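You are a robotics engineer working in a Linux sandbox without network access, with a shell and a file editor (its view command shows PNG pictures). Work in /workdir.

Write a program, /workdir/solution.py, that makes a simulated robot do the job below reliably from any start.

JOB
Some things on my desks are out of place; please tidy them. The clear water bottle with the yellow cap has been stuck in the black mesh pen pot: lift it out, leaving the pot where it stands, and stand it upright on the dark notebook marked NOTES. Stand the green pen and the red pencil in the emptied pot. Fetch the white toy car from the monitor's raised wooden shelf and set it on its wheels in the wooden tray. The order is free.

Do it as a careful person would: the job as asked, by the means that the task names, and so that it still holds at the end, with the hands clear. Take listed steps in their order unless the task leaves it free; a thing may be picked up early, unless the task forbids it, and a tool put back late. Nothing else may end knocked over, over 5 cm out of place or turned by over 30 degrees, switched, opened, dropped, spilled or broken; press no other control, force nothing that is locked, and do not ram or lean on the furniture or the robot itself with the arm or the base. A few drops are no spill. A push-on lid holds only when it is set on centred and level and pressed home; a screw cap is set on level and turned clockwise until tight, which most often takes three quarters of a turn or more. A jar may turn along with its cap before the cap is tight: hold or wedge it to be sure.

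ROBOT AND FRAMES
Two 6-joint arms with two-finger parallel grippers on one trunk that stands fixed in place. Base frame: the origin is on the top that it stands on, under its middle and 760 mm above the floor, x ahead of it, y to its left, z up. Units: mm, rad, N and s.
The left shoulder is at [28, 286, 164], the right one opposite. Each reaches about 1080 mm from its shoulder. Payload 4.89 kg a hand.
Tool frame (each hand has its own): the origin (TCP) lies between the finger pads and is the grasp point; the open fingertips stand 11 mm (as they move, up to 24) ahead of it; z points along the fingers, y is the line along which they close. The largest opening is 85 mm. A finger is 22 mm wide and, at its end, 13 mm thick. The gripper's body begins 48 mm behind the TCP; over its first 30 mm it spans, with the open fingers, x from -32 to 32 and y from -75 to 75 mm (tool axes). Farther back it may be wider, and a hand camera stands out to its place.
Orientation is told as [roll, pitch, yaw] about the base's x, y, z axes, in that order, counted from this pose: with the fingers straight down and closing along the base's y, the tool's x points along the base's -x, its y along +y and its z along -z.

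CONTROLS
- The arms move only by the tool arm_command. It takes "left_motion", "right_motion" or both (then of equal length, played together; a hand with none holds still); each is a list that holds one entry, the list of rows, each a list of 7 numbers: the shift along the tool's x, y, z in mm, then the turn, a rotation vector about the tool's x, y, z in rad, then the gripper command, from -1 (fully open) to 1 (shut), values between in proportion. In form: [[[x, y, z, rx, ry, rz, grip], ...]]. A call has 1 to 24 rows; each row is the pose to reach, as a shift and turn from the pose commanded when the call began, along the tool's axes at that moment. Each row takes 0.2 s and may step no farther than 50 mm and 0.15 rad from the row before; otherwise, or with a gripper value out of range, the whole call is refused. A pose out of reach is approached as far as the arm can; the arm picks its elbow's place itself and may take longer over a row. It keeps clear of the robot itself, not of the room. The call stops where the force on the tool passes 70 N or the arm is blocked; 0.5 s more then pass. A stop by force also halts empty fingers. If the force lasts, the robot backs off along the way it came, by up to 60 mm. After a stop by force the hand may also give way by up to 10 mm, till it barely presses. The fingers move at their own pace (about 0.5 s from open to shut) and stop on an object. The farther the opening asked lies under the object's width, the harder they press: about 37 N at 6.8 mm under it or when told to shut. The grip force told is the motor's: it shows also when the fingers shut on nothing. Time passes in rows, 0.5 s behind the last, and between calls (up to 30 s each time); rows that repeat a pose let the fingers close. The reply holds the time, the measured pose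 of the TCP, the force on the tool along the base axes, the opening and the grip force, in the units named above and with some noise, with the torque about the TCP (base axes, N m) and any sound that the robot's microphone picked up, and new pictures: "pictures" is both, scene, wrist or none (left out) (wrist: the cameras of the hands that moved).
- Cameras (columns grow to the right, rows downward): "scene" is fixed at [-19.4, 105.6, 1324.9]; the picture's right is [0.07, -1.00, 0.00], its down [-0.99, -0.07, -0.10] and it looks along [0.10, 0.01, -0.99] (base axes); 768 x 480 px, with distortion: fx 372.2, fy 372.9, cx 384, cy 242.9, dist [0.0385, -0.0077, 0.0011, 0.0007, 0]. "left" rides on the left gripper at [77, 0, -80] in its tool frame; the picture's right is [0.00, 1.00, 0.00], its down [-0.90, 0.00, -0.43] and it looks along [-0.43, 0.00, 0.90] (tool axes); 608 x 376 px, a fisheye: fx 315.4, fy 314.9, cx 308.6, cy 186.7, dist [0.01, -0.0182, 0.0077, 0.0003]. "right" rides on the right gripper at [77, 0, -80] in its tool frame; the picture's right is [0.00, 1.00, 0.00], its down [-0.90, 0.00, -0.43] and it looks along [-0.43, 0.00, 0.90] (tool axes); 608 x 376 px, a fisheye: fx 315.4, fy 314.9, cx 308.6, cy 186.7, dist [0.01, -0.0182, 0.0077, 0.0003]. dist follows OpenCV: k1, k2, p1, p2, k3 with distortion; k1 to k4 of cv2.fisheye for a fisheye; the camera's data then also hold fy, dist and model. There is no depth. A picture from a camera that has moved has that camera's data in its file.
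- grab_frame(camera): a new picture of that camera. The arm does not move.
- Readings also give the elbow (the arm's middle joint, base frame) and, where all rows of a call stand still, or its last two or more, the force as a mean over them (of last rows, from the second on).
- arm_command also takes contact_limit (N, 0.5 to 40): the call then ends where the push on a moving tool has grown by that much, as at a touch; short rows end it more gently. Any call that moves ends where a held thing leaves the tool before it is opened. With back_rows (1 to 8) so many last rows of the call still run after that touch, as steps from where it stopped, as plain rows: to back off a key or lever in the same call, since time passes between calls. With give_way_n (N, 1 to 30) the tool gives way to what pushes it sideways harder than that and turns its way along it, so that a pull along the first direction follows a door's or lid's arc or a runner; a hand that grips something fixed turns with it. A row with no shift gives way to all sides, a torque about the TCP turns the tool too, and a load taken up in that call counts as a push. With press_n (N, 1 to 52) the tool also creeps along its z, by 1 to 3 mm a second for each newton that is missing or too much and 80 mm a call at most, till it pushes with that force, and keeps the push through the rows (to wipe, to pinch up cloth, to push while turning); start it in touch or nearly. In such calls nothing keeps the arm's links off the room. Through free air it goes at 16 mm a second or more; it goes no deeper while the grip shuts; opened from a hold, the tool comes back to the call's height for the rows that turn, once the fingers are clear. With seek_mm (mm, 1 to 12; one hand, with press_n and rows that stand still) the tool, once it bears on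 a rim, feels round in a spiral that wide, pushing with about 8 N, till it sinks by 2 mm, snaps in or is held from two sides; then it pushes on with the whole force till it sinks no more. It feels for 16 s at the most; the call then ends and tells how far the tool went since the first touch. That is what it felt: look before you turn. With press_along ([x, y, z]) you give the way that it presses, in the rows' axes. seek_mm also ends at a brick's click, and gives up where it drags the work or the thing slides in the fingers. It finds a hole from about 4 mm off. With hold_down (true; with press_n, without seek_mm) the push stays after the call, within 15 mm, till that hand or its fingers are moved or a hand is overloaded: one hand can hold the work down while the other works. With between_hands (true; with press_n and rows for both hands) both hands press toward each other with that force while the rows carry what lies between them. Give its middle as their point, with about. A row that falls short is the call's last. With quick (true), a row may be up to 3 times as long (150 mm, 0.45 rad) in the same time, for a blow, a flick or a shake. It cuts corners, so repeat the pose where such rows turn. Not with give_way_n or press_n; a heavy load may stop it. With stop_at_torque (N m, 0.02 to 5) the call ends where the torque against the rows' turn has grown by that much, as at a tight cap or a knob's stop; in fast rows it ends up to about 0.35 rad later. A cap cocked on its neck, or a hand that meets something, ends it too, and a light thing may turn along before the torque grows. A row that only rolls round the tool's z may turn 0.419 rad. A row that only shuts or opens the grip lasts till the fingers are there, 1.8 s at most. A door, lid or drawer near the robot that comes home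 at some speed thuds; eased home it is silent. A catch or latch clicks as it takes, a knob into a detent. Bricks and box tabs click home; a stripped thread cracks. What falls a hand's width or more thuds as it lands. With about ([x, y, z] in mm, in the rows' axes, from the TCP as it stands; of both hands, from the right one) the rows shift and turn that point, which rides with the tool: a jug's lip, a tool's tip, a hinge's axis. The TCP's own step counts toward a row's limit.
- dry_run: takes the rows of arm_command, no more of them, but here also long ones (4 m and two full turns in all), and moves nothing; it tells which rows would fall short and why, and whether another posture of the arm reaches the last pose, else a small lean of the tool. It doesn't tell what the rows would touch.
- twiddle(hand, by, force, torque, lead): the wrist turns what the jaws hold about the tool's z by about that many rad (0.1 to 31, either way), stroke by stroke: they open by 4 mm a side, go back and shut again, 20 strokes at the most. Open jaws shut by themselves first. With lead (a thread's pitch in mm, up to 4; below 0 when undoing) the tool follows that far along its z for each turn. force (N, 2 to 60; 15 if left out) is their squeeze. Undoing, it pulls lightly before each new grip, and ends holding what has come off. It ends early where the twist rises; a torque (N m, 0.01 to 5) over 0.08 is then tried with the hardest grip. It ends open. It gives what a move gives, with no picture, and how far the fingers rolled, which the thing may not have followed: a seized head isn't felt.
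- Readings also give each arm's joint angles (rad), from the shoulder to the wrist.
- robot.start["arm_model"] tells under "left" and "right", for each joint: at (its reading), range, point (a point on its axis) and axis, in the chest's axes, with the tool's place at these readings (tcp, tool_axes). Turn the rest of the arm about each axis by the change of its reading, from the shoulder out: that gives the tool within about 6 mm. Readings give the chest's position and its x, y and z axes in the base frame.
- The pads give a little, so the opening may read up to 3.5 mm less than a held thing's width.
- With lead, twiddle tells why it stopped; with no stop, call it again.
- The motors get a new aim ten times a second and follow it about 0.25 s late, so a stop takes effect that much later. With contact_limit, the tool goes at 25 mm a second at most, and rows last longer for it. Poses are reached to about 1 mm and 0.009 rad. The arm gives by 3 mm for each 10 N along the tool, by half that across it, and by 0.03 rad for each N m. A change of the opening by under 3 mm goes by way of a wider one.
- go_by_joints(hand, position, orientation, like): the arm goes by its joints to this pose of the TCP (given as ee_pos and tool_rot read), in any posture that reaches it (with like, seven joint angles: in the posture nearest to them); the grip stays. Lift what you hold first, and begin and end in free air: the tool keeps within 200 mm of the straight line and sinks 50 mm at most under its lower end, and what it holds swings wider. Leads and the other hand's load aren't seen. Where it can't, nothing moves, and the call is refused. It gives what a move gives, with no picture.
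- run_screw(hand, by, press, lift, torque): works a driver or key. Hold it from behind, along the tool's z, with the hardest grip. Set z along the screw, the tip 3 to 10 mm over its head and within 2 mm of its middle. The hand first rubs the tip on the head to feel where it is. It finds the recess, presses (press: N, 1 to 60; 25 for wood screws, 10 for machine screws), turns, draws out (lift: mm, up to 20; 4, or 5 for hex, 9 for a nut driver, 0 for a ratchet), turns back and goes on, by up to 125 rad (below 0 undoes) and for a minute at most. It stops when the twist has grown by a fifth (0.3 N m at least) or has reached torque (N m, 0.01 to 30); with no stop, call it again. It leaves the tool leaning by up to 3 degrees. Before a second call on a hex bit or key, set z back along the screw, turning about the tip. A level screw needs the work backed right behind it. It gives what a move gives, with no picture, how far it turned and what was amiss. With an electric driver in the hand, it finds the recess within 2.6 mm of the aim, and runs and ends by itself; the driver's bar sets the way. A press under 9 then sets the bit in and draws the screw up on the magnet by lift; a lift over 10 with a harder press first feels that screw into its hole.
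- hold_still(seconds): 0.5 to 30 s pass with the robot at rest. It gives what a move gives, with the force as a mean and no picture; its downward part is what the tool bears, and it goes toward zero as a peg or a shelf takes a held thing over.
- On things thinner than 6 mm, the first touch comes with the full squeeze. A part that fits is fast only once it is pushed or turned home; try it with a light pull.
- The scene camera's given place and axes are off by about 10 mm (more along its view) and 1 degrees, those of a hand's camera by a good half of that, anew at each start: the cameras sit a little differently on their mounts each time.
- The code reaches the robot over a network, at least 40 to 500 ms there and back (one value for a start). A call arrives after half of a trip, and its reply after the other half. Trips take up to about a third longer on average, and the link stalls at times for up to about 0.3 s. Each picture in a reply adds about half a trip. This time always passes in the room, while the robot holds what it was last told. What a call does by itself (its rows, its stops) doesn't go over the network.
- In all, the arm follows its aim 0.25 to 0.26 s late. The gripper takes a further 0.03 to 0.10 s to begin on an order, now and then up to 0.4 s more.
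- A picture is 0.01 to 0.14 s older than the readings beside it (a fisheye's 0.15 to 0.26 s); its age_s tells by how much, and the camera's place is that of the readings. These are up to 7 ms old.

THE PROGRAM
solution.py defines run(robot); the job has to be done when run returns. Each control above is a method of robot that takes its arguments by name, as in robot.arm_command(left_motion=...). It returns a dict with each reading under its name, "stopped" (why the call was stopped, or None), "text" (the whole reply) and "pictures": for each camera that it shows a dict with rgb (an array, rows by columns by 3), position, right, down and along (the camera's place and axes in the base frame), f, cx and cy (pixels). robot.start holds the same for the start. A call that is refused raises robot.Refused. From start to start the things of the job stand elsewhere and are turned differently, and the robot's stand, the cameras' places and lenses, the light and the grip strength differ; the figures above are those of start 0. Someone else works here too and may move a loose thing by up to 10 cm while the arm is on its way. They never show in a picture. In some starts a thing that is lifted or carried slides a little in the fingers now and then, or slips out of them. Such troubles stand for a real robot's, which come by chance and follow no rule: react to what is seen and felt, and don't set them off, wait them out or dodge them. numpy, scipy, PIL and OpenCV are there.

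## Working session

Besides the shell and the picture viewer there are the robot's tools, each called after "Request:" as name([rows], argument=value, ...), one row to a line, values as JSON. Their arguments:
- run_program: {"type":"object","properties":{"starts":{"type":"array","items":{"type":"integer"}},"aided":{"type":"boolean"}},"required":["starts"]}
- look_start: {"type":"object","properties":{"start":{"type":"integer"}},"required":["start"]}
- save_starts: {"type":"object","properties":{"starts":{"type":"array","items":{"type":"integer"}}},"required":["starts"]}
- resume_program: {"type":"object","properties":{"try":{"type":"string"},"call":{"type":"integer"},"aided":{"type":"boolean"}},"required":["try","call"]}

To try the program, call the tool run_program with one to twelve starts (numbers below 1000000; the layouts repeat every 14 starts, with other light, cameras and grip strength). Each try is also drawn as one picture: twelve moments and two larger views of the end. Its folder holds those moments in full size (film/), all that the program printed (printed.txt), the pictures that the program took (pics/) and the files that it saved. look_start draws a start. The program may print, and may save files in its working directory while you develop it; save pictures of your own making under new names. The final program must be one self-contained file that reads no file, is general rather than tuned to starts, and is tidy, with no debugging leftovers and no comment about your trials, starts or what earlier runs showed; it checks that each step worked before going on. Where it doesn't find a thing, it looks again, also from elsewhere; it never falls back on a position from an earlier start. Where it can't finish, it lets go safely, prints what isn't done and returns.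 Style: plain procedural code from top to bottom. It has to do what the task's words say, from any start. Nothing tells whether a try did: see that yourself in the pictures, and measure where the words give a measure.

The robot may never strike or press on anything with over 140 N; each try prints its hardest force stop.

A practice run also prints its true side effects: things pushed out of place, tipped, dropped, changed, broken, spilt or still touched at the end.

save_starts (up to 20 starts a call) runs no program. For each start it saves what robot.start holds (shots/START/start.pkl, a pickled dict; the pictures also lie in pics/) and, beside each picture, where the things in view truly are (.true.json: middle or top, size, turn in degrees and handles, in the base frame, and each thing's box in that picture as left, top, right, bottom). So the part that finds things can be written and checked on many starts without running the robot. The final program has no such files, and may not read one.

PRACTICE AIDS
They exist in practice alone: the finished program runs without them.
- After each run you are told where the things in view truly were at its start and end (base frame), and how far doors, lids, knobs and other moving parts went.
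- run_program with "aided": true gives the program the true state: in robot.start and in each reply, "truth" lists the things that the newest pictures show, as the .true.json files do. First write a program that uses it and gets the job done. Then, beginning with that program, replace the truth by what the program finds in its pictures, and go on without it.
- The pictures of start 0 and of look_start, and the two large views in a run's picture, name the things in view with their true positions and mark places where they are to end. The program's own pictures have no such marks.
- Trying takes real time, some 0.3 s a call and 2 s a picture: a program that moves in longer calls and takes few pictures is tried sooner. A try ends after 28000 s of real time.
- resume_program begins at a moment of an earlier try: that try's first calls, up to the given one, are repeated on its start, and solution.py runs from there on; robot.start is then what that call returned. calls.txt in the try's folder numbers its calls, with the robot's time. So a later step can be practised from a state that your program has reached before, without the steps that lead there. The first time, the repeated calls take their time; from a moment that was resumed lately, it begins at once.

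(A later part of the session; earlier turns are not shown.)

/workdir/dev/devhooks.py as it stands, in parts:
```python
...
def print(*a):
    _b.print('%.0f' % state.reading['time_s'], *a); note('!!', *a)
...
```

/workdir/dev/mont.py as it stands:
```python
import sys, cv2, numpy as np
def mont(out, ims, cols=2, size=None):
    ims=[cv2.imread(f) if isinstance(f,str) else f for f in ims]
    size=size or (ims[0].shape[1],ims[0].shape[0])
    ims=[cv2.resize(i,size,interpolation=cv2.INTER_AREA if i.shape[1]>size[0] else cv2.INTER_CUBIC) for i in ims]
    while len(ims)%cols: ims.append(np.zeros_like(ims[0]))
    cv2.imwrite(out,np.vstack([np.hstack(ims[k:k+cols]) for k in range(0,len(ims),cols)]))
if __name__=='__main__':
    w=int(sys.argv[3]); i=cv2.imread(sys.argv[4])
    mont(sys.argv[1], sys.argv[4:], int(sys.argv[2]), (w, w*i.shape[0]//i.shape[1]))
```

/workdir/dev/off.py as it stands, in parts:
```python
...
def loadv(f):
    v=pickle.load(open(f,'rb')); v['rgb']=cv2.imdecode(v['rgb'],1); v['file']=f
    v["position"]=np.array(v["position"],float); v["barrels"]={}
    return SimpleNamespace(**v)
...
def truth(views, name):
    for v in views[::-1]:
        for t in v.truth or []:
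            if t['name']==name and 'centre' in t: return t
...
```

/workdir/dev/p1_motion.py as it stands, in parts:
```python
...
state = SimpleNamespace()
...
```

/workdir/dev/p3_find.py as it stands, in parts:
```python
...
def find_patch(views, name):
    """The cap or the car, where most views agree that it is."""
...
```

```bash
cd /workdir/dev; sed -n 1,300p p4_job.py
```

```text
# ---------------------------------------------------------------- looking about

def look(hand):
    call("hold_still", seconds=0.5)
    picture = call("grab_frame", camera=hand)["pictures"][hand]
    return SimpleNamespace(**picture, hand=hand, tool=tool_frame(hand), gap=gap(hand), barrels={})


def lookouts(hand, table):
    return [around_base(hand, SIDE[hand] * direction, distance, TRAVEL_Z, SIDE[hand] * yaw, lean)
            for direction, distance, yaw, lean in table]


def overhead(hand, point):
    """Poses that leave room and from which the hand's camera looks down on a point, each from another side."""
    yaw = heading(hand, make_pose(point, 0, 0))
    poses = []
    for turn, distance in ((90, 60), (-90, 60), (180, 70), (0, 70), (180, 150)):
        spot = point * LEVEL + 30 * flat(yaw) + distance * flat(yaw + turn)
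        tries = (make_pose(spot + z * UP, yaw, -10) for z in (max(320, point[2] + 125), TRAVEL_Z))
        poses += [pose for pose in tries if clearance(hand, [pose]) > 25][:1]
    return poses


def on_side_desk(hand, point):
    return SIDE[hand] * from_base(hand, point)[0] > 45


def survey(hand):
    """Look round with pairs of pictures: set the camera right, find the things and note what else stands about."""
    pairs = []
    for pose in lookouts(hand, FRONT_LOOKOUTS + (SIDE_LOOKOUTS if hand == "left" else [])):
        travel(hand, pose, lowest=TRAVEL_Z)
        first = look(hand)
        go(hand, [shifted(pose, 30 * flat(pose[3] + 90))])
        pairs.append((first, look(hand)))
    views = [first for first, _ in pairs]
    front, side = views[:len(FRONT_LOOKOUTS)], views[len(FRONT_LOOKOUTS):]
    calibrate(front)
    for name in ("cap", "notebook", "tray", "pen", "pencil", "car"):
        found = find(side if name == "car" else front, name)
        if found:
            state.places[name] = found
    known = [state.places[name].middle for name in ("cap", "pot", "car") if name in state.places]
    for (x, y), top in {(x, y): z for x, y, z in solid_points(pairs)}.items():
        spot = np.array([x, y, top])
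        on_arm = from_base(hand, spot)[1] < (260 if top > 80 else 150)
        if top > 130:
            # A tall thing may go on beyond the pictures' edges, and the monitor overhangs its shelf.
            top += 800 if on_side_desk(hand, spot) else 80
        if not on_arm and all(np.linalg.norm((spot - middle)[:2]) > POT_RADIUS + 15 for middle in known):
            state.posts.append((x, y, 5, top))


def use(hand):
    """Let this arm work and the other one wait out of its way."""
    if hand != state.hand:
        park(state.hand)
        state.hand, state.posts = hand, []
        survey(hand)


def locate(hand, name, least=2):
    """Look for a thing from above its last place, then from all round. Returns it and the views that show it."""
    last = state.places.get(name)
    tables = [FRONT_LOOKOUTS, SPARE_LOOKOUTS]
    if name == "car" and hand == "left":
        tables.insert(0 if last is None or on_side_desk(hand, last.middle) else 1, SIDE_LOOKOUTS)
    views = []
    for pose in (overhead(hand, last.middle) if last else []) + lookouts(hand, sum(tables, [])):
        try:
            travel(hand, pose)
        except Trouble:
            continue
        views = views[-5:] + [look(hand)]
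        found = find(views, name) if len(views) >= least else None
        if found:
            state.places[name] = found
            return found, views
    raise Trouble(f"the {name} is nowhere to be seen")


# ---------------------------------------------------------------- holding and letting go

def holding(hand):
    return state.opening[hand] == 0 and gap(hand) > 3


def check_hold(hand, least, most):
    if not least - 4 < gap(hand) < most + 4:
        raise Trouble(f"the fingers are {gap(hand):.0f} mm apart and do not hold it as they should")


def fingertips(opening):
    """Balls that cover the two fingertips."""
    return [(0, side * (opening / 2 + 6), tip_length(opening) - 18, 10) for side in (1, -1)]


def tried_before(grasp):
    """Whether the fingers have met something on their way down to much the same grasp."""
    return any(np.linalg.norm((grasp - pose)[:2]) < 8 and abs(half_wrap(grasp[3] - pose[3])) < 30 for pose in state.blocked)


def free_spot(hand, leans, load):
    """A pose low over the desk between the arms, where the hand and its load have room at each of these leans."""
    flat_things = [point for name in STICKS if name in state.places for point in np.linspace(*state.places[name].ends, 5)]
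    choices = []
    for x, y, yaw in product(range(130, 300, 40), range(-200, 201, 40), range(0, 360, 45)):
        poses = [unwound(hand, make_pose((x, y, 20), yaw, lean)) for lean in leans]
        if "notebook" not in state.places or not inside(state.places["notebook"], "notebook", poses[0][:3], -90):
            room = min(*(np.linalg.norm(poses[0][:3] - point) - 70 for point in flat_things),
                       *(clearance(hand, [pose], load) for pose in poses), 35)
            choices.append((0.05 * abs(poses[0][3] - heading(hand, poses[0])) + 0.01 * abs(y - 100 * SIDE[hand]) - room, poses))
    for _, poses in sorted(choices, key=lambda choice: choice[0])[:30]:
        if can_follow(hand, route(hand, pose_now(hand), poses[0], load, 110.0)[0] + poses[1:]):
            return poses[-1]
    raise Trouble("there is no free spot on the desk")


def set_down(hand, thing, goal, load):
    """Carry what the hand holds low over the desk, lower it until it rests and let go."""
    travel(hand, shifted(goal, 110 * UP), load, 110.0, 25.0)
    goal = unwound(hand, goal)
    go(hand, [shifted(goal, 65 * UP)], 20.0)
    if not feel(hand, [shifted(goal, -8 * UP)], 3.0) or pose_now(hand)[2] > goal[2] + 20:
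        raise Trouble(f"the {thing} did not come to rest where it should")
    go(hand, [shifted(pose_now(hand), 1.0 * UP)])
    set_opening(hand, gap(hand) + 28)
    state.places[thing].middle = goal[:3].copy()
    go(hand, [shifted(goal, 30 * UP), shifted(goal, 200 * UP)], 20.0)


def back_out(hand):
    """Leave the way in to the last grasp backwards, if the hand is still on it."""
    if state.way_in:
        poses = subdivide(state.way_in, 8.0, 90.0)
        distances = [np.linalg.norm((pose - pose_now(hand))[:3]) for pose in poses]
        if min(distances) < 25:
            go(hand, [shifted(pose, 5 * UP) for pose in poses[np.argmin(distances)::-3]] + state.way_in[:1], 25.0)


def rise(hand, z):
    pose = pose_now(hand)
    go(hand, [shifted(pose, max(z - pose[2], 0) * UP)], 25.0)


def recover(hand, thing):
    """Set down whatever the hand still holds where it came from, and go back up into free air."""
    for _ in range(3):
        try:
            if holding(hand) and np.linalg.norm((pose_now(hand) - state.way_in[-1])[:3]) > 5:
                back_out(hand)
                travel(hand, state.way_in[0], lowest=200.0, step=25.0)
                feel(hand, state.way_in[1:], 4.0)
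            if state.opening[hand] == 0:
                state.places[thing].middle[:2] = pose_now(hand)[:2]
                set_opening(hand, gap(hand) + 25)
            back_out(hand)
            return rise(hand, 300)
        except Trouble as trouble:
            print(f"while backing off: {trouble}")
    raise Trouble(f"the {hand} arm cannot get back into free air")


def let_go(hand):
    """Lower whatever the hand holds until it rests on something, open the fingers and draw them away."""
    if holding(hand):
        move(hand, [pose_now(hand) * [1, 1, 0, 1, 1]], 4.0, contact_limit=3.0)
        set_opening(hand, gap(hand) + 25)
        move(hand, [shifted(pose_now(hand), 100 * UP)], 4.0, contact_limit=5.0)


# ---------------------------------------------------------------- the bottle

def move_bottle():
    use("left")
    hand = state.hand
    book, _ = locate(hand, "notebook")
    cap, _ = locate(hand, "cap")
    if cap.middle[2] < CAP_HEIGHT - 25:
        raise Trouble("the bottle does not stand upright")

    # With the notebook off to one side of the hand, the hanging bottle does not hide it.
    lifted = (cap.middle[2] + POT_HEIGHT + 32) * UP
    spots = cap.middle * LEVEL + lifted, book.middle * LEVEL + lifted, book.middle + (CAP_HEIGHT + 12) * UP
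    ahead = heading(hand, make_pose(cap.middle, 0, 0))
    yaws = half_wrap(bearing(book.middle - cap.middle) + 90, ahead), ahead, ahead - 60, ahead + 60
    yaw = max(yaws, key=lambda yaw: min(clearance(hand, [make_pose(spot, yaw, 0) for spot in spots], []), 20))

    set_opening(hand, 60)
    travel(hand, make_pose(cap.middle + 55 * UP, yaw, 0))
    grasp = make_pose(refind_patch(look(hand), "cap", cap.middle).middle + 12 * UP, pose_now(hand)[3], 0)
    high = make_pose(grasp[:3] * LEVEL + lifted, grasp[3], 0)
    state.way_in = [high, shifted(grasp, 40 * UP), grasp]
    go(hand, state.way_in[1:2])
    if feel(hand, [grasp], 5.0):
        raise Trouble("something is in the way of the fingers")
    set_opening(hand, 0)
    check_hold(hand, CAP_WIDTH, CAP_WIDTH)
    state.places.setdefault("pot", SimpleNamespace(middle=grasp[:3] * LEVEL + POT_HEIGHT * UP))
    go(hand, [shifted(grasp, 16 * UP)], 8.0)
    go(hand, [high], 15.0)
    book = find([look(hand)], "notebook") or book
    check_hold(hand, CAP_WIDTH, CAP_WIDTH)

    goal = make_pose(book.middle + (CAP_HEIGHT + 12) * UP, grasp[3], 0)
    go(hand, [make_pose(goal[:3] * LEVEL + lifted, goal[3], 0), shifted(goal, 30 * UP)], 20.0)
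    if not feel(hand, [shifted(goal, -12 * UP)], 3.0) or pose_now(hand)[2] > goal[2] + 20:
        raise Trouble("the bottle did not meet the notebook where it should")
    set_opening(hand, 70)
    state.places["notebook"], cap.middle = book, goal[:3] - 12 * UP
    go(hand, [shifted(pose_now(hand), 100 * UP)], 20.0)


def bottle_stands_on_notebook():
    cap, views = locate(state.hand, "cap")
    book = find(views, "notebook") or locate(state.hand, "notebook")[0]
    return cap.middle[2] > CAP_HEIGHT - 5 and inside(book, "notebook", cap.middle, BOTTLE_RADIUS)


# ---------------------------------------------------------------- the pen and the pencil

def pinches(hand, name, stick, reaches):
    """Ways to pinch a lying stick so far from its foot, which is the end on the camera's side."""
    for end, lean, reach in product((0, 1), (-35, -25, -15), reaches):
        way = unit(stick.ends[end] - stick.ends[1 - end])
        grasp = make_pose(stick.ends[end] - reach * way, bearing(-way), lean - math.degrees(math.asin(way[2])))
        axes = tool_axes(grasp)
        grasp = unwound(hand, shifted(grasp, (0.3 - STICKS[name].radius) * UP - axes @ [-11, 0, tip_length(0)]))
        points = (np.linspace(stick.ends[end], stick.ends[1 - end], 7) - grasp[:3]) @ axes
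        down = [shifted(grasp, 300 * UP), grasp]
        if clearance(hand, down, []) > 0 and not tried_before(grasp):
            yield SimpleNamespace(grasp=grasp, lean=lean, foot=points[0], way=way @ axes, overhang=stick.overhangs[end],
                                  load=[(*point, 14) for point in points], room=clearance(hand, down, fingertips(STICK_OPENING)))


def pot_poses(hand, foot, way, yaw):
    """Poses to look at the pot, to hold a stick over it, and with the stick on its floor beside the other one."""
    pot = state.places["pot"].middle * LEVEL
    lean = 76 - math.degrees(math.atan2(way[2], way[0]))
    aside = sum(10 * flat(half_wrap(other + 90, yaw)) for other in state.leaning.values())
    spot = pot + POT_FLOOR * UP - 10 * flat(yaw) + aside
    down = unwound(hand, make_pose(spot - tool_axes(make_pose(spot, yaw, lean)) @ foot, yaw, lean))
    return [make_pose(pot + 45 * flat(yaw) + 280 * UP, down[3], -8), shifted(down, 135 * UP - 6 * flat(yaw)), down]


def plan_into_pot(hand, name, stick):
    """The best pinch with which a stick can be turned upright and lowered into the pot, or None."""
    plans = []
    for pinch, yaw in product(pinches(hand, name, stick, [PINCH_TO_FOOT]), range(-180, 180, 30)):
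        poses = pot_poses(hand, pinch.foot, pinch.way, yaw)
        room = min(pinch.room + 5, clearance(hand, poses[:2], FINGERS + pinch.load), clearance(hand, poses[1:], []))
        turning = abs(poses[2][3] - pinch.grasp[3]) + abs(poses[2][3] - heading(hand, poses[2]))
        askew = sum(abs(wrap(yaw - other)) for other in state.leaning.values())
        cost = -min(room, 50) + 0.1 * turning + 0.2 * askew + 0.5 * pinch.lean + 0.1 * pinch.overhang
        if room > 5:
            plans.append(SimpleNamespace(**vars(pinch), cost=cost, yaw=yaw, poses=poses))
    for plan in sorted(plans, key=lambda plan: plan.cost):
        there, room = route(hand, pose_now(hand), plan.grasp)
        onward, room_onward = route(hand, plan.grasp, plan.poses[0], FINGERS + plan.load, 200.0)
        if min(room, room_onward) > 0 and can_follow(hand, there + onward + plan.poses[1:]):
            return plan
    return None


def plan_into_open(hand, name, stick):
    """The pinch anywhere along a hemmed-in stick at which the fingers fit best, or None."""
    length = np.linalg.norm(stick.ends[1] - stick.ends[0])
    for plan in sorted(pinches(hand, name, stick, [18, length / 2, length - 14]), key=lambda plan: -plan.room):
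        there, room = route(hand, pose_now(hand), plan.grasp)
        if room > 0 and can_follow(hand, there):
            return plan
    return None


def stick_reach(hand, name, frame, plan):
    """Look along the planned line of the stick: the view and where its barrel seems to end, counted from the pinch."""
    view, (origin, axes) = look(hand), frame
    reach = barrel_end(view, name, origin + axes @ (plan.foot - PINCH_TO_FOOT * plan.way), axes @ plan.way)
    if reach is None:
        raise Trouble(f"the {name} is not where it should be")
    return view, reach


def hanging_stick(hand, name, plan, reach):
    """Foot and direction of the held stick in tool axes. It may have swung about the pinch, which shifts its end."""
    origin, axes = tool_frame(hand)
    view, seeming = stick_reach(hand, name, (origin, axes), plan)
    pinch, eye = plan.foot - PINCH_TO_FOOT * plan.way, axes.T @ (camera(view)[0] - origin)
    ways = Rotation.from_euler("y", np.arange(-40, 21)[:, None], degrees=True).apply(plan.way)
    way = max(ways, key=lambda way: unit(pinch + reach * way - eye) @ unit(pinch + seeming * plan.way - eye))
    if way @ plan.way < math.cos(math.radians(28)):
        raise Trouble(f"the {name} has swung too far in the fingers")
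    return pinch + (reach + plan.overhang) * way, way


def hover_over_stick(hand, grasp):
    set_opening(hand, STICK_OPENING)
```

```bash
cd /workdir/dev; sed -n 300,570p p4_job.py; cat devhooks.py; cat off.py; cat t_car2.py; cat build.sh; cat vs.py
```

```text
    set_opening(hand, STICK_OPENING)
    travel(hand, shifted(grasp, 50 * UP))
    state.way_in = [shifted(grasp, 200 * UP), shifted(grasp, 50 * UP), grasp]


def pinch_stick(hand, name, grasp):
    """Come down until the fingertips are at the surface and close them on the stick."""
    spare = grasp[2] - tip_drop(0, grasp[4]) - 0.3 - floor_under(grasp[:3])
    if feel(hand, [shifted(grasp, -np.clip(spare, 0, 8) * UP)], 4.0):
        if pose_now(hand)[2] > grasp[2] + 3:
            state.blocked.append(grasp)
            raise Trouble("something is in the way of the fingers")
        go(hand, [shifted(pose_now(hand), 2 * UP)])
    state.way_in[-1] = pose_now(hand)
    set_opening(hand, 0)
    check_hold(hand, 2 * STICKS[name].radius, 2 * STICKS[name].radius)


def stick_into_pot(hand, name, plan):
    grasp, width = plan.grasp, 2 * STICKS[name].radius
    hover_over_stick(hand, grasp)
    if abs(stick_reach(hand, name, (grasp[:3], tool_axes(grasp)), plan)[1] + plan.overhang - PINCH_TO_FOOT) > 18:
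        raise Trouble(f"the {name} is not where it was")
    pinch_stick(hand, name, grasp)
    _, reach = stick_reach(hand, name, tool_frame(hand), plan)
    if abs(reach + plan.overhang - PINCH_TO_FOOT) > 18:
        raise Trouble(f"the {name} is not held where it should be")
    go(hand, [shifted(grasp, 30 * UP)], 10.0)
    travel(hand, plan.poses[0], FINGERS + plan.load, 200.0, 30.0)
    state.places["pot"] = find_pot([look(hand)], 10) or state.places["pot"]

    foot, way = plan.foot, plan.way
    for aim in (0, 10, -10):
        go(hand, pot_poses(hand, foot, way, plan.yaw)[1:2], 25.0)
        foot, way = hanging_stick(hand, name, plan, reach)
        check_hold(hand, width, width)
        _, over, down = (shifted(pose, aim * flat(plan.yaw)) for pose in pot_poses(hand, foot, way, plan.yaw))
        go(hand, [over], 25.0)
        feel(hand, [shifted(down, 15 * UP), shifted(down, -8 * UP)], 2.5)
        if pose_now(hand)[2] < down[2] + 40:
            break
    else:
        raise Trouble(f"the {name} does not go into the pot")
    # The fingertips are within the rim, so they open only a little.
    set_opening(hand, gap(hand) + 7)
    state.places[name].middle = state.places["pot"].middle.copy()
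    back = shifted(pose_now(hand), -60 * tool_axes(down)[:, 2])
    go(hand, [back, shifted(back, 110 * UP)], 20.0)


def stick_into_open(hand, name, plan):
    spot = free_spot(hand, [plan.lean], plan.load)
    hover_over_stick(hand, plan.grasp)
    pinch_stick(hand, name, plan.grasp)
    go(hand, [shifted(plan.grasp, 30 * UP)], 10.0)
    set_down(hand, name, shifted(spot, (tip_drop(0, plan.lean) - spot[2]) * UP), FINGERS + plan.load)


def move_stick(name):
    """Stand a stick in the pot with either arm. Where neither has room for that, lay it out in the open first."""
    if "pot" not in state.places:
        raise Trouble("the bottle is still in the pot")
    seen = {}
    for hand in sorted(SIDE, key=lambda hand: hand != state.hand):
        use(hand)
        locate(hand, "pot")
        with suppress(Trouble):
            seen[hand], _ = locate(hand, name)
        if hand in seen:
            if abs(unit(seen[hand].ends[1] - seen[hand].ends[0])[2]) > 0.7:
                raise Trouble(f"the {name} is not lying down")
            plan = plan_into_pot(hand, name, seen[hand])
            if plan:
                return stick_into_pot(hand, name, plan)
    for hand in reversed(seen):
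        use(hand)
        plan = plan_into_open(hand, name, seen[hand])
        if plan:
            return stick_into_open(hand, name, plan)
    state.blocked = []
    raise Trouble(f"neither arm can see and take the {name}")


def stick_stands_in_pot(name):
    if "pot" not in state.places:
        return False
    pot, views = locate(state.hand, "pot", least=3)
    state.leaning[name] = leaning_in_pot(views, name, pot.middle)
    if state.leaning[name] is None:
        del state.leaning[name]
    return name in state.leaning


# ---------------------------------------------------------------- the car

def car_grasp(car, yaw, lean, opening):
    """The pose with the open fingers astride the car and their tips on the surface that it rests on."""
    floor = floor_under(car.middle)
    if car.middle[2] > floor + CAR_HEIGHT + 5:
        floor = car.middle[2] - CAR_HEIGHT / 3
    return make_pose(car.middle * LEVEL + 4 * flat(yaw) + (floor + tip_drop(opening, lean)) * UP, yaw, lean)


def reach_under_monitor(hand, car):
    """Come in low from the shelf's open side, camera on top, as square to the car as the wrist can turn."""
    out, opening = from_base(hand, car.middle)[0] + 180, 80.0
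    grasp = car_grasp(car, np.clip(half_wrap(car.yaw, out - 35), out - 70, out), -42, opening)
    near = shifted(grasp, 60 * flat(grasp[3]) + 16 * UP)
    front = shifted(near, 60 * flat(out) + 10 * UP)
    way = [shifted(front, 70 * flat(out) + 60 * UP), front, near, shifted(grasp, 10 * UP), grasp]
    return SimpleNamespace(way=way, opening=opening, widths=(CAR_HEIGHT, CAR_WIDTH), rolls=False)


def reach_from_above(hand, car):
    """Come down on the car: best across its width if it is on its wheels, and end to end if it has to be rolled."""
    plans = []
    for turn, lean in product((0, 180, 90, 270), (-25, -10, ROLL_LEANS[0])):
        opening, widths = (FULL_OPENING, (CAR_LENGTH, CAR_LENGTH)) if turn % 180 else (55.0, (CAR_HEIGHT, CAR_WIDTH))
        grasp = unwound(hand, car_grasp(car, car.yaw + turn, lean, opening))
        way = [shifted(grasp, height * UP) for height in (200, 60, 10, 0)]
        rolls = not car.upright and turn % 180 != 0 and lean == ROLL_LEANS[0]
        room = clearance(hand, way, fingertips(opening))
        # Rolling on in the same direction brings the wheels down sooner or later.
        onward = rolls and abs(wrap(grasp[3] - state.roll_yaw)) < 90
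        if clearance(hand, way, []) > 0 and not tried_before(grasp):
            plans.append(SimpleNamespace(way=way, opening=opening, widths=widths, rolls=rolls,
                                         merit=min(room, 15) + (room > 0) * (10 * (turn % 180 == 0) + 30 * rolls + 20 * onward)))
    for plan in sorted(plans, key=lambda plan: -plan.merit):
        there, room = route(hand, pose_now(hand), plan.way[0])
        if room > 0 and can_follow(hand, there + plan.way[1:]):
            return plan
    state.blocked = []
    raise Trouble("there is no room to take the car")


def take_car(hand, car, views, plan):
    """Go in with a look at each stage, feel for the surface, close the fingers and draw back."""
    set_opening(hand, plan.opening)
    travel(hand, plan.way[0])
    state.way_in = plan.way
    for pose in plan.way[1:-2]:
        views.append(look(hand))
        go(hand, [pose], 25.0)
    views.append(look(hand))
    closer = find(views, "car") or car
    if np.linalg.norm(closer.middle - car.middle) > 25:
        raise Trouble("the car is not where it was")
    shift = refind_patch(views[-1], "car", closer.middle).middle - car.middle
    state.way_in = [shifted(pose, shift if car.middle[2] > SHELF_HEIGHT else shift * LEVEL) for pose in plan.way]
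    grasp = state.way_in[-1]
    if not feel(hand, [*state.way_in[-3:-1], shifted(grasp, -12 * UP)], 3.0) or pose_now(hand)[2] > grasp[2] + 9:
        state.blocked.append(grasp)
        raise Trouble("the fingertips did not meet the surface beside the car")
    # The fingertips swing forward as they close.
    state.way_in[-1] = shifted(pose_now(hand), (tip_drop(plan.widths[1], grasp[4]) - tip_drop(plan.opening, grasp[4]) + 1.5) * UP)
    go(hand, state.way_in[-1:])
    set_opening(hand, 0)
    check_hold(hand, *plan.widths)
    go(hand, [shifted(state.way_in[-1], 6 * UP)], 4.0)
    if car.middle[2] > SHELF_HEIGHT:
        back_out(hand)
    else:
        go(hand, [shifted(state.way_in[-1], 80 * UP)], 20.0)
    check_hold(hand, *plan.widths)


def into_tray(hand, tray, plan, load):
    """The pose that sets the held car down in the middle of the tray, with the yaw that leaves most room."""
    lean = plan.way[-1][4]
    floor = tray.middle * LEVEL + (FLOORS["tray"] + tip_drop(plan.widths[1], lean) + 1) * UP

    def merit(goal):
        above = shifted(goal, 110 * UP)
        room = clearance(hand, [above, goal], fingertips(min(plan.widths[1] + 28, FULL_OPENING)))
        return min(route(hand, pose_now(hand), above, load, 110.0)[1], 25) + min(room, 10) - 0.03 * abs(goal[3] - pose_now(hand)[3])

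    return max((unwound(hand, make_pose(floor, tray.yaw + turn, lean)) for turn in range(0, 360, 45)), key=merit)


def move_car():
    """Set the car in the tray. If it is not on its wheels, roll it a quarter turn on a free spot instead."""
    use("left")
    hand, load = state.hand, FINGERS + [(0, 0, 5, 42)]
    tray, _ = locate(hand, "tray")
    car, views = locate(hand, "car")
    on_shelf = car.middle[2] > SHELF_HEIGHT
    plan = reach_under_monitor(hand, car) if on_shelf else reach_from_above(hand, car)
    take_car(hand, car, views, plan)
    lean = plan.way[-1][4]
    if on_side_desk(hand, pose_now(hand)):
        # The desks meet at the arm's base; farther out there is only the floor beneath.
        direction = from_base(hand, pose_now(hand))[0]
        steps = [(direction, 260, 110), (70, 180, 80), (45, 165, 80), (20, 180, 90)]
        go(hand, [around_base(hand, way, distance, z, way, lean) for way, distance, z in steps if way <= direction], 25.0)
    if on_shelf or car.upright:
        goal = into_tray(hand, tray, plan, load)
    else:
        spot = free_spot(hand, ROLL_LEANS, load)
        state.roll_yaw = spot[3]
        yaw, lean = spot[3] + (0 if CAR_LENGTH in plan.widths else 90), ROLL_LEANS[1] if plan.rolls else lean
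        goal = make_pose(spot[:3] * LEVEL + tip_drop(plan.widths[1], lean) * UP, yaw, lean)
    set_down(hand, "car", goal, load)


def car_stands_in_tray():
    car, views = locate(state.hand, "car")
    if not car.upright or car.middle[2] > BOXES["tray"][2] - 15:
        return False
    return inside(find(views, "tray") or locate(state.hand, "tray")[0], "tray", car.middle, CAR_WIDTH / 2)


# ---------------------------------------------------------------- the job

def in_place(thing):
    """Whether a fresh look shows the thing where it belongs."""
    try:
        if thing in STICKS:
            return stick_stands_in_pot(thing)
        return bottle_stands_on_notebook() if thing == "cap" else car_stands_in_tray()
    except Trouble as trouble:
        print(trouble)
        return False


def attempt(thing):
    """Try once to put a thing in its place. The hand ends empty and in free air."""
    state.way_in = None
    try:
        if thing in STICKS:
            move_stick(thing)
        elif thing == "cap":
            move_bottle()
        else:
            move_car()
    except Trouble as trouble:
        print(f"{STEPS[thing]}: {trouble}")
        recover(state.hand, thing)


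def run(robot):
    state.__dict__.update(robot=robot, reading=robot.start, hand="left", opening=dict.fromkeys(SIDE, FULL_OPENING),
                          mount={hand: np.zeros(6) for hand in SIDE}, posts=[], places={}, leaning={}, blocked=[], roll_yaw=0.0)
    undone, tries = list(STEPS), dict.fromkeys(STEPS, 0)
    try:
        for hand in SIDE:
            rise(hand, TRAVEL_Z + 20)
        park("right")
        survey("left")
        while any(tries[thing] < ATTEMPTS for thing in undone):
            for thing in list(undone):
                while thing in undone and tries[thing] < ATTEMPTS:
                    tries[thing] += 1
                    attempt(thing)
                    if in_place(thing):
                        undone.remove(thing)
            # A later step may have upset an earlier one.
            undone = [thing for thing in STEPS if not in_place(thing)]
        park(state.hand)
    except Trouble as trouble:
        print(trouble)
        let_go(state.hand)
    for thing in undone:
        print("Not done:", STEPS[thing])


# ======== dev hooks
import pickle as _pickle, builtins as _b, inspect as _inspect, traceback as _tb
_count = [0]; _calls = [0]; TRUTH = {}
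_log = open('log.txt', 'w')
np.set_printoptions(suppress=True)
_TN = dict(cap='lid', notebook='notebook', pen='pen', pencil='pencil', pot='pen pot', car='toy coupe', tray='wooden tray')
def note(*a):
    _log.write('%d %.1f ' % (_calls[0], state.reading['time_s']) + ' '.join(map(str, a)) + '\n'); _log.flush()
def print(*a):
    _b.print('%.0f' % state.reading['time_s'], *a); note('!!', *a)
_call = call
def call(control, **kw):
    _calls[0] += 1
    r = _call(control, **kw)
    state.last = r
    for t in r.get('truth') or []:
        if 'centre' in t: TRUTH[t['name']] = t
    if r.get('stopped'): note('stop', r['stopped'][:70], r[state.hand+'_ee_pos'], r[state.hand+'_force'])
    if control == 'dry_run' and 'would fall short' in r['text']: note('dry', r['text'][:160])
    if any(w in r['text'] for w in ('thud', 'clatter')): note('SOUND thud')
    return r
_look = look
def look(hand):
    v = _look(hand); tag = _inspect.stack()[1].function
    d = dict(v.__dict__); d['rgb'] = cv2.imencode('.png', v.rgb)[1]; d['tag'] = tag; d['truth'] = state.last.get('truth'); d['mount'] = state.mount[hand]
    _count[0] += 1; v.n = _count[0]
    _pickle.dump(d, open('v%03d_%s.pkl' % (_count[0], tag), 'wb'))
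    if tag == 'move_car' and 'toy coupe' in TRUTH:
        t = TRUTH['toy coupe']; note('car in hand', (np.array(t['centre']) - v.tool[0]).round(1), t['tilt'], v.gap)
    return v
def _err(name, f):
    if f is None: return 'None'
    t = TRUTH.get(_TN[name]); s = str(f.middle.round(1))
    if t: s += ' err ' + str((f.middle - t['centre']).round(1))
    if hasattr(f, 'yaw'): s += ' yaw %.0f' % f.yaw + (' (%s)' % t['yaw'] if t else '')
    if hasattr(f, 'upright'): s += ' up %s (tilt %s)' % (f.upright, t and t['tilt'])
    if hasattr(f, 'overhangs'): s += ' %s' % (f.overhangs,)
    return s
_find = find
def find(views, name):
    state.dbg = None; f = _find(views, name); note('find', name, '%d-%d' % (views[0].n, views[-1].n) if views else '', _err(name, f), np.round(state.dbg, 2) if name in ('tray', 'notebook') else ''); return f
_refind = refind_patch
def refind_patch(view, name, near):
    note('refind?', name, view.n, near.round(1)); f = _refind(view, name, near); note('refind', name, view.n, _err(name, f)); return f
def _spy(fname, show):
    inner = globals()[fname]
    def outer(*a, **k):
        r = inner(*a, **k); note(fname, *show(a, r)); return r
    globals()[fname] = outer
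_spy('set_opening', lambda a, r: (a[1], r, pose_now(a[0]).round(1)))
_spy('barrel_end', lambda a, r: (a[0].n, r))
_spy('leaning_in_pot', lambda a, r: (a[1], r, state.dbg))
_spy('plan_into_pot', lambda a, r: (a[0], a[1]) + ((r.grasp.round(), r.yaw, r.overhang, round(r.cost)) if r else (None,)))
_spy('plan_into_open', lambda a, r: (a[0], a[1]) + ((r.grasp.round(), round(r.room)) if r else (None,)))
_spy('reach_from_above', lambda a, r: (r.way[-1].round(), r.opening, r.rolls, round(r.merit)))
_spy('free_spot', lambda a, r: (r.round(),))
_spy('find_pot', lambda a, r: (len(a[0]), r and r.middle.round(1), round(state.dbg, 2)))
def _inhand(a, r):
    t = TRUTH.get(a[1]); o, A = tool_frame(a[0])
    return r[0].round(1), round(math.degrees(math.atan2(r[1][2], r[1][0]))), 'planned', a[2].foot.round(1), 'truth', (t['tilt'], t['foot_top_z'], 'est foot z', (o + A @ r[0]).round(1)) if t else ''
_spy('hanging_stick', _inhand)
_spy('calibrate', lambda a, r: (state.cal, state.mount[a[0][0].hand].round(3)))
def _dump(a, r):
    _pickle.dump(state.posts, open('posts_%s.pkl' % a[0], 'wb')); return (len(state.posts),)
_spy('survey', _dump)
_travel = travel
def travel(hand, goal, load=FINGERS, lowest=320.0, step=40.0):
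    way, room = route(hand, pose_now(hand), goal, load, lowest)
    if room < 10: note('route', goal.round(), 'z', way[-2][2].round(), 'room', np.round(room))
    _travel(hand, goal, load, lowest, step)
import glob, os, sys, pickle, time, cv2, numpy as np
from types import SimpleNamespace
from mont import mont
for p in ('p1_motion.py','consts.py','p2_camera.py','p3_find.py'):
    if os.path.exists(p): exec(compile(open(p).read(), p, 'exec'))
def loadv(f):
    v=pickle.load(open(f,'rb')); v['rgb']=cv2.imdecode(v['rgb'],1); v['file']=f
    v["position"]=np.array(v["position"],float); v["barrels"]={}
    return SimpleNamespace(**v)
def V(run, tag): return [loadv(f) for f in sorted(glob.glob(f'../runs/{run}/v*_{tag}.pkl'))]
def truth(views, name):
    for v in views[::-1]:
        for t in v.truth or []:
            if t['name']==name and 'centre' in t: return t
def reset(): state.mount={'left':np.zeros(6),'right':np.zeros(6)}
_C = pickle.load(open('cal.pkl','rb')) if os.path.exists('cal.pkl') else {}
def setup(run):
    reset(); vs = (V(run,'sweep_a')[:5] or V(run,'survey')[:4])
    if run not in _C: calibrate(vs); _C[run]=state.mount['left']; pickle.dump(_C,open('cal.pkl','wb'))
    state.mount['left']=_C[run]; return vs
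RUNS=['005_start0','006_start2','006_start3']+[f'008_start{s}' for s in range(4,14)]
PAIRS=[f'019_start{s}' for s in (14,17,18,19,22)]
reset()
def N(run,n):
    v=loadv(glob.glob(f'../runs/{run}/v{n:03d}_*')[0]); state.mount[v.hand]=v.mount; v.n=n; return v
from off import *
from collections import Counter
state.places={}
c=Counter()
for run in sorted(os.listdir('../runs')):
    if run[:3] not in sys.argv[1:]: continue
    for f in sorted(glob.glob(f'../runs/{run}/v*.pkl')):
        v=loadv(f)
        if not hasattr(v,'mount'): continue
        state.mount[v.hand]=v.mount
        t=truth([v],'toy coupe')
        hits=[]
        for p in patches_in(v,'car'):
            if p.sight[1][2]>-0.3: continue
            for z in ([t['centre'][2]-2] if t else [10]):
                r=car_from(p,z)
                if r: hits.append((r,state.dbg,p))
        good=[h for h in hits if t and np.linalg.norm(h[0].middle-t['centre'])<15]
        if t and v.gap>40:
            key=('shelf' if t['centre'][2]>100 else 'desk', round(t['tilt']/90)*90)
            c[key+('n',)]+=1; c[key+('hit',)]+=bool(good)
            if good and key[0]=='desk' and any(h[0].upright!=(t['tilt']<30) for h in good): print('UP?',f[8:],t['tilt'],[(h[0].upright,h[1][:2],h[1][5]) for h in good],round(good[0][2].sight[1][2],2))
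        for h in hits:
            if not any(h is g for g in good): c['false']+=1; print('false',f[8:],h[0].middle.round(),h[1][:5]); break
print(c)
cd /workdir/dev; cat p1_motion.py p2_camera.py p3_find.py p4_job.py devhooks.py $1 > ../solution.py; python3 -m py_compile ../solution.py
import sys, glob, pickle, cv2
from mont import mont
def load(f):
    v=pickle.load(open(f,'rb')); v['rgb']=cv2.imdecode(v['rgb'],1); v['file']=f; return v
if __name__=='__main__':
    # vs.py cols width globs...
    fs=[f for g in sys.argv[3:] for f in sorted(glob.glob('../runs/'+g+'*.pkl'))]
    ims=[]
    for f in fs:
        i=load(f)['rgb'][...,::-1].copy(); cv2.putText(i,f[8:-4],(5,18),0,0.6,(0,255,255),2); ims.append(i)
    w=int(sys.argv[2]); mont('v.png',ims,int(sys.argv[1]),(w,w*376//608))
```

```bash
cd /workdir/dev; ls ../runs | tr '\n' ' '; nproc; grep -n "car" ../runs/022_start49/log.txt | head -50; python3 vs.py 4 400 '022_start49/v03[6-9]' '022_start49/v04[0-7]'
```

```text
003_start0 004_start2 005_start0 006_start2 006_start3 006_start4 006_start5 007_start3 008_start10 008_start11 008_start12 008_start13 008_start4 008_start5 008_start6 008_start7 008_start8 008_start9 009_start5 010_start8 011_start13 012_start5 013_start13 014_start8 015_start6 016_start13 017_start13 018_start13 019_start14 019_start17 019_start18 019_start19 019_start22 020_start13 021_start11 021_start4 021_start5 021_start6 021_start8 022_start4 022_start42 022_start44 022_start45 022_start49 022_start51 022_start52 022_start54 2
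7:59 65.9 find car [13, 15, 17] [-53.2 951.9 162.4] err [-0.2  4.9 -4.6] yaw 4 (4.0) up True 
22:110 165.8 find car [30, 31] None 
23:113 169.0 find car [30, 31, 32] [-51.8 951.2 163.7] err [ 1.2  4.2 -3.3] yaw 5 (4.0) up True 
25:123 182.1 find car [30, 31, 32, 33, 34, 35] [-51.9 946.3 163.4] err [ 1.1 -0.7 -3.6] yaw 3 (4.0) up True 
26:123 182.1 refind car 35 [-51.9 946.3 163.4] err [ 1.1 -0.7 -3.6] yaw 3 (4.0) up True
33:129 199.7 !! car into the tray: the left arm did not get where it should (stopped in row 19 (left hand): the held thing left the tool; the commanded pose is now the measured one)
35:137 210.0 find car [36, 37] [ 13.3 774.1   7.3] err [ 1.3  2.1 -1.7] yaw 29 (28.0) up False 
38:151 238.4 find car [40, 41] None 
39:154 242.2 find car [40, 41, 42] [ 14.2 771.5  14.8] err [ 2.2 -0.5  5.8] yaw 29 (28.0) up False 
40:154 242.2 !! car into the tray: the car is not on its wheels
41:161 250.1 find car [43, 44] None 
42:164 253.9 find car [43, 44, 45] [ 14.  771.2  16.2] err [ 2.  -0.8  7.2] yaw 27 (28.0) up False 
45:178 280.2 find car [48, 49] None 
46:181 284.1 find car [48, 49, 50] [ 14.1 772.4  14. ] err [2.1 0.4 5. ] yaw 28 (28.0) up False 
47:181 284.1 !! car into the tray: the car is not on its wheels
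48:188 292.1 find car [51, 52] None 
49:191 296.0 find car [51, 52, 53] [ 14.  771.3  18.3] err [ 2.  -0.7  9.3] yaw 29 (28.0) up False 
52:205 321.8 find car [56, 57] None 
53:208 325.7 find car [56, 57, 58] [ 13.  772.7  10.7] err [1.  0.7 1.7] yaw 29 (28.0) up False 
54:208 325.7 !! car into the tray: the car is not on its wheels
55:215 333.9 find car [59, 60] None 
56:218 337.7 find car [59, 60, 61] [ 13.2 773.5  11. ] err [1.2 1.5 2. ] yaw 29 (28.0) up False 
59:232 365.7 find car [64, 65] None 
60:235 369.6 find car [64, 65, 66] [ 14.  773.   11.4] err [2.  1.  2.4] yaw 29 (28.0) up False 
61:235 369.6 !! car into the tray: the car is not on its wheels
62:242 377.4 find car [67, 68] None 
63:245 381.2 find car [67, 68, 69] [ 13.8 772.3  13.6] err [1.8 0.3 4.6] yaw 29 (28.0) up False 
66:259 408.4 find car [72, 73] None 
67:262 412.2 find car [72, 73, 74] [ 13.6 771.4  14.3] err [ 1.6 -0.6  5.3] yaw 29 (28.0) up False 
68:262 412.2 !! car into the tray: the car is not on its wheels
69:269 420.0 find car [75, 76] None 
70:272 423.8 find car [75, 76, 77] [ 13.4 772.8  12.1] err [1.4 0.8 3.1] yaw 29 (28.0) up False 
80:324 495.1 find car [] None 
117:462 709.2 find car [128, 130, 132] [ 14.1 772.6  11.5] err [2.1 0.6 2.5] yaw 28 (28.0) up False 
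134:529 813.3 find car [] None 
150:617 936.2 find car [176, 178, 180] [ 14.1 773.3  10.2] err [2.1 1.3 1.2] yaw 27 (28.0) up False 
167:685 1038.6 find car [] None 
183:773 1157.2 find car [224, 226, 228] [ 14.1 773.2  11.3] err [2.1 1.2 2.3] yaw 27 (28.0) up False 
214:847 1278.1 find car [248, 249] None 
215:850 1281.0 find car [248, 249, 250] [ 14.  771.9  15. ] err [ 2.  -0.1  6. ] yaw 27 (28.0) up False 
220:871 1318.0 !! Not done: car into the tray
```

View /workdir/dev/v.png

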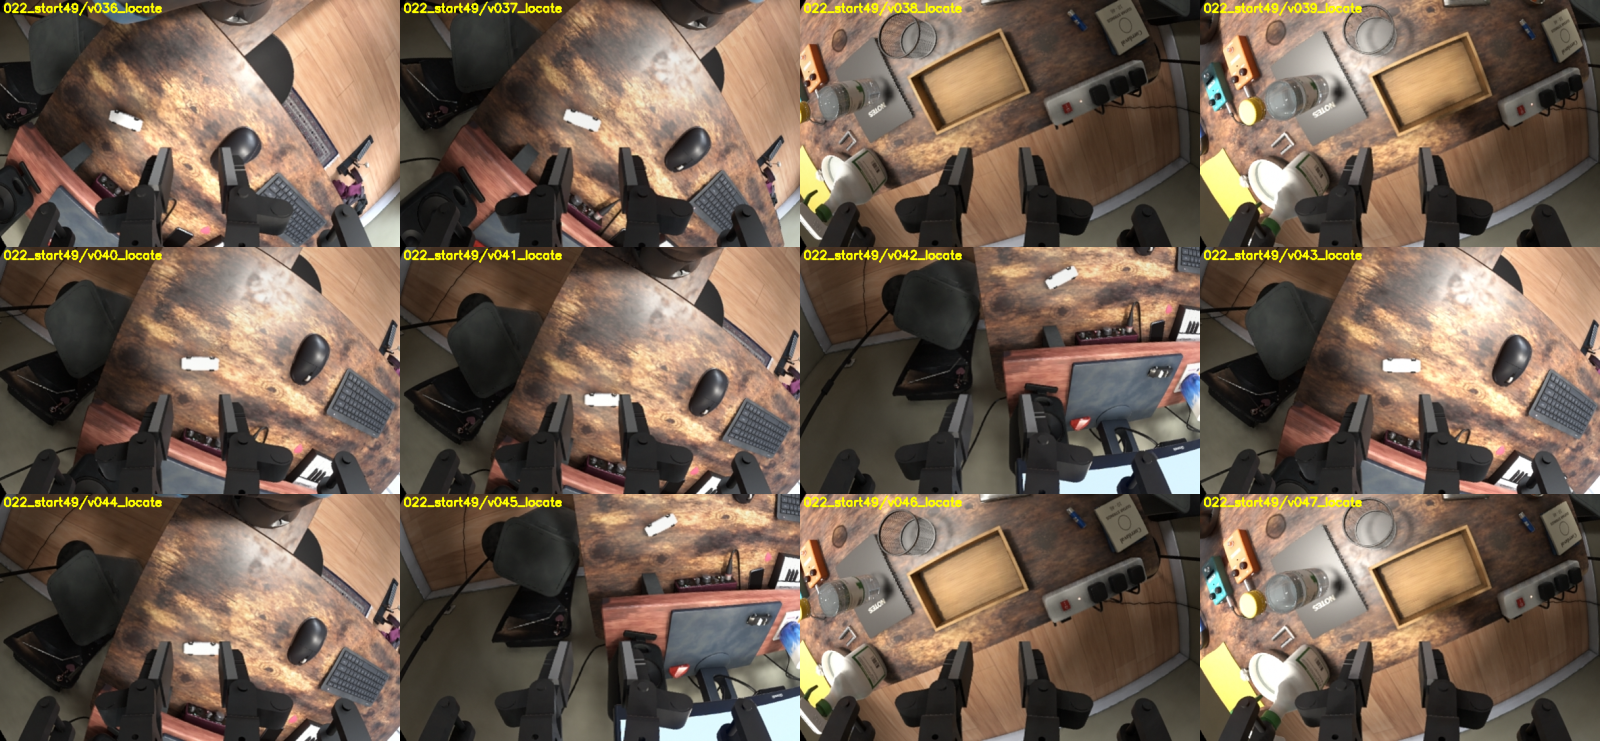

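```bash
cd /workdir/dev; cat > t_car3.py <<'EOF'
from off import *
from collections import Counter
state.places={}
c=Counter()
_pi=patches_in; CACHE={}
def patches_in(v,name):
    k=(v.file,name)
    if k not in CACHE: CACHE[k]=_pi(v,name)
    return CACHE[k]
for run in sorted(os.listdir('../runs')):
    if not any(run.startswith(a) for a in sys.argv[1:]): continue
    vs=[]
    for f in sorted(glob.glob(f'../runs/{run}/v*.pkl')):
        v=loadv(f)
        if hasattr(v,'mount') and v.gap>25: v.n=int(os.path.basename(f)[1:4]); vs.append(v)
    CACHE.clear()
    for i in range(0,len(vs)-2):
        w=vs[i:i+4]
        w=[v for v in w if v.hand==w[0].hand]
        if len(w)<2: continue
        m=[v.mount for v in vs[i:] if v.hand==w[0].hand and np.any(v.mount)]
        if not m: continue
        state.mount[w[0].hand]=m[0]
        ts=[truth([v],'toy coupe') for v in w]; ts=[t for t in ts if t]
        r=find_patch(w,'car')
        if r is not None:
            if any(np.linalg.norm(r.middle-t['centre'])<18 for t in ts):
                t=min(ts,key=lambda t:np.linalg.norm(r.middle-t['centre']))
                key=('shelf' if t['centre'][2]>100 else 'desk', round(t['tilt']/90)*90, 'up' if r.upright else 'notup'); c[key]+=1
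                if key[0]=='desk' and r.upright!=(t['tilt']<30): print('UP?',run,w[0].n,state.dbg)
            else:
                c['false']+=1; print('false',run,w[0].n,r.middle.round(),state.dbg[:5])
print(c)
EOF
time python3 t_car3.py 022
```

```text
false 022_start49 148 [  7. -41.  52.] (67, 16, np.float64(0.11), np.float32(0.91), np.float32(0.53))
Counter({('desk', 0, 'up'): 143, ('shelf', 0, 'up'): 90, ('desk', 180, 'notup'): 49, 'false': 1})
real	8m30.840s
user	8m27.830s
sys	0m25.567s
```

```bash
cd /workdir/dev; python3 vs.py 2 608 '022_start49/v14[89]' '022_start49/v15[01]'
```

```text
(no output)
```

View /workdir/dev/v.png

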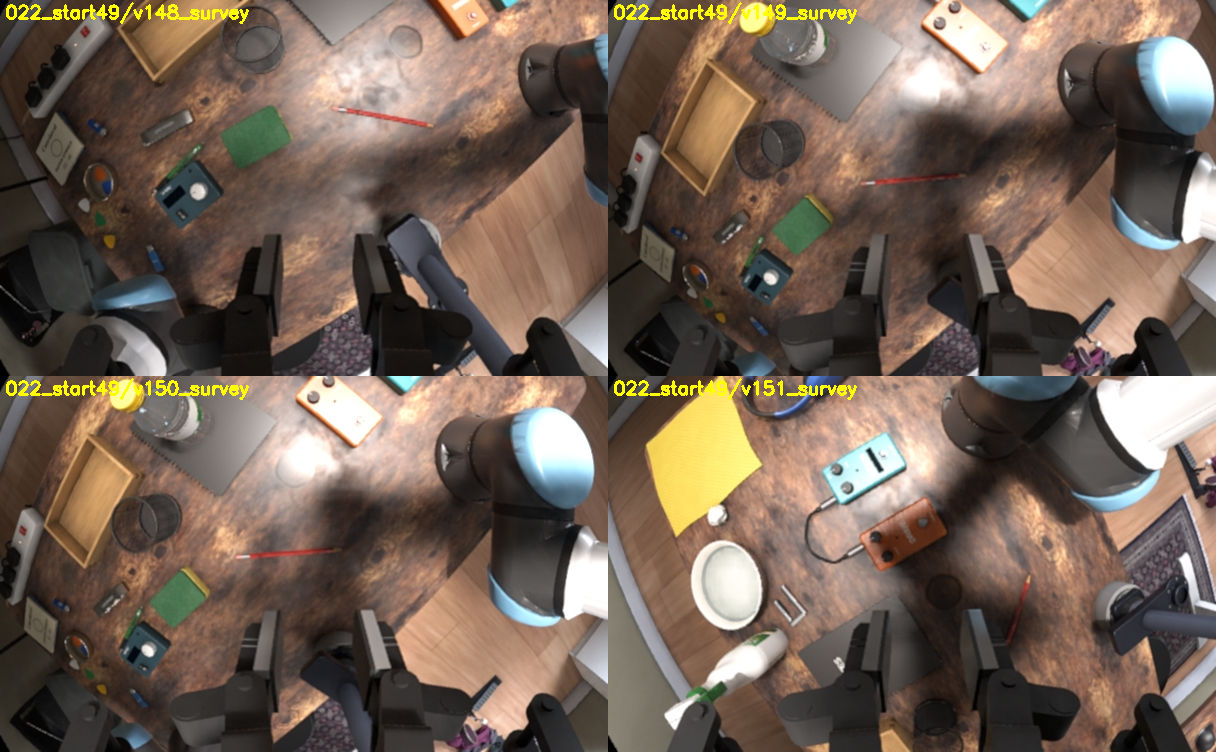

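```bash
cd /workdir/dev; sh build.sh
```

```text
(no output)
```

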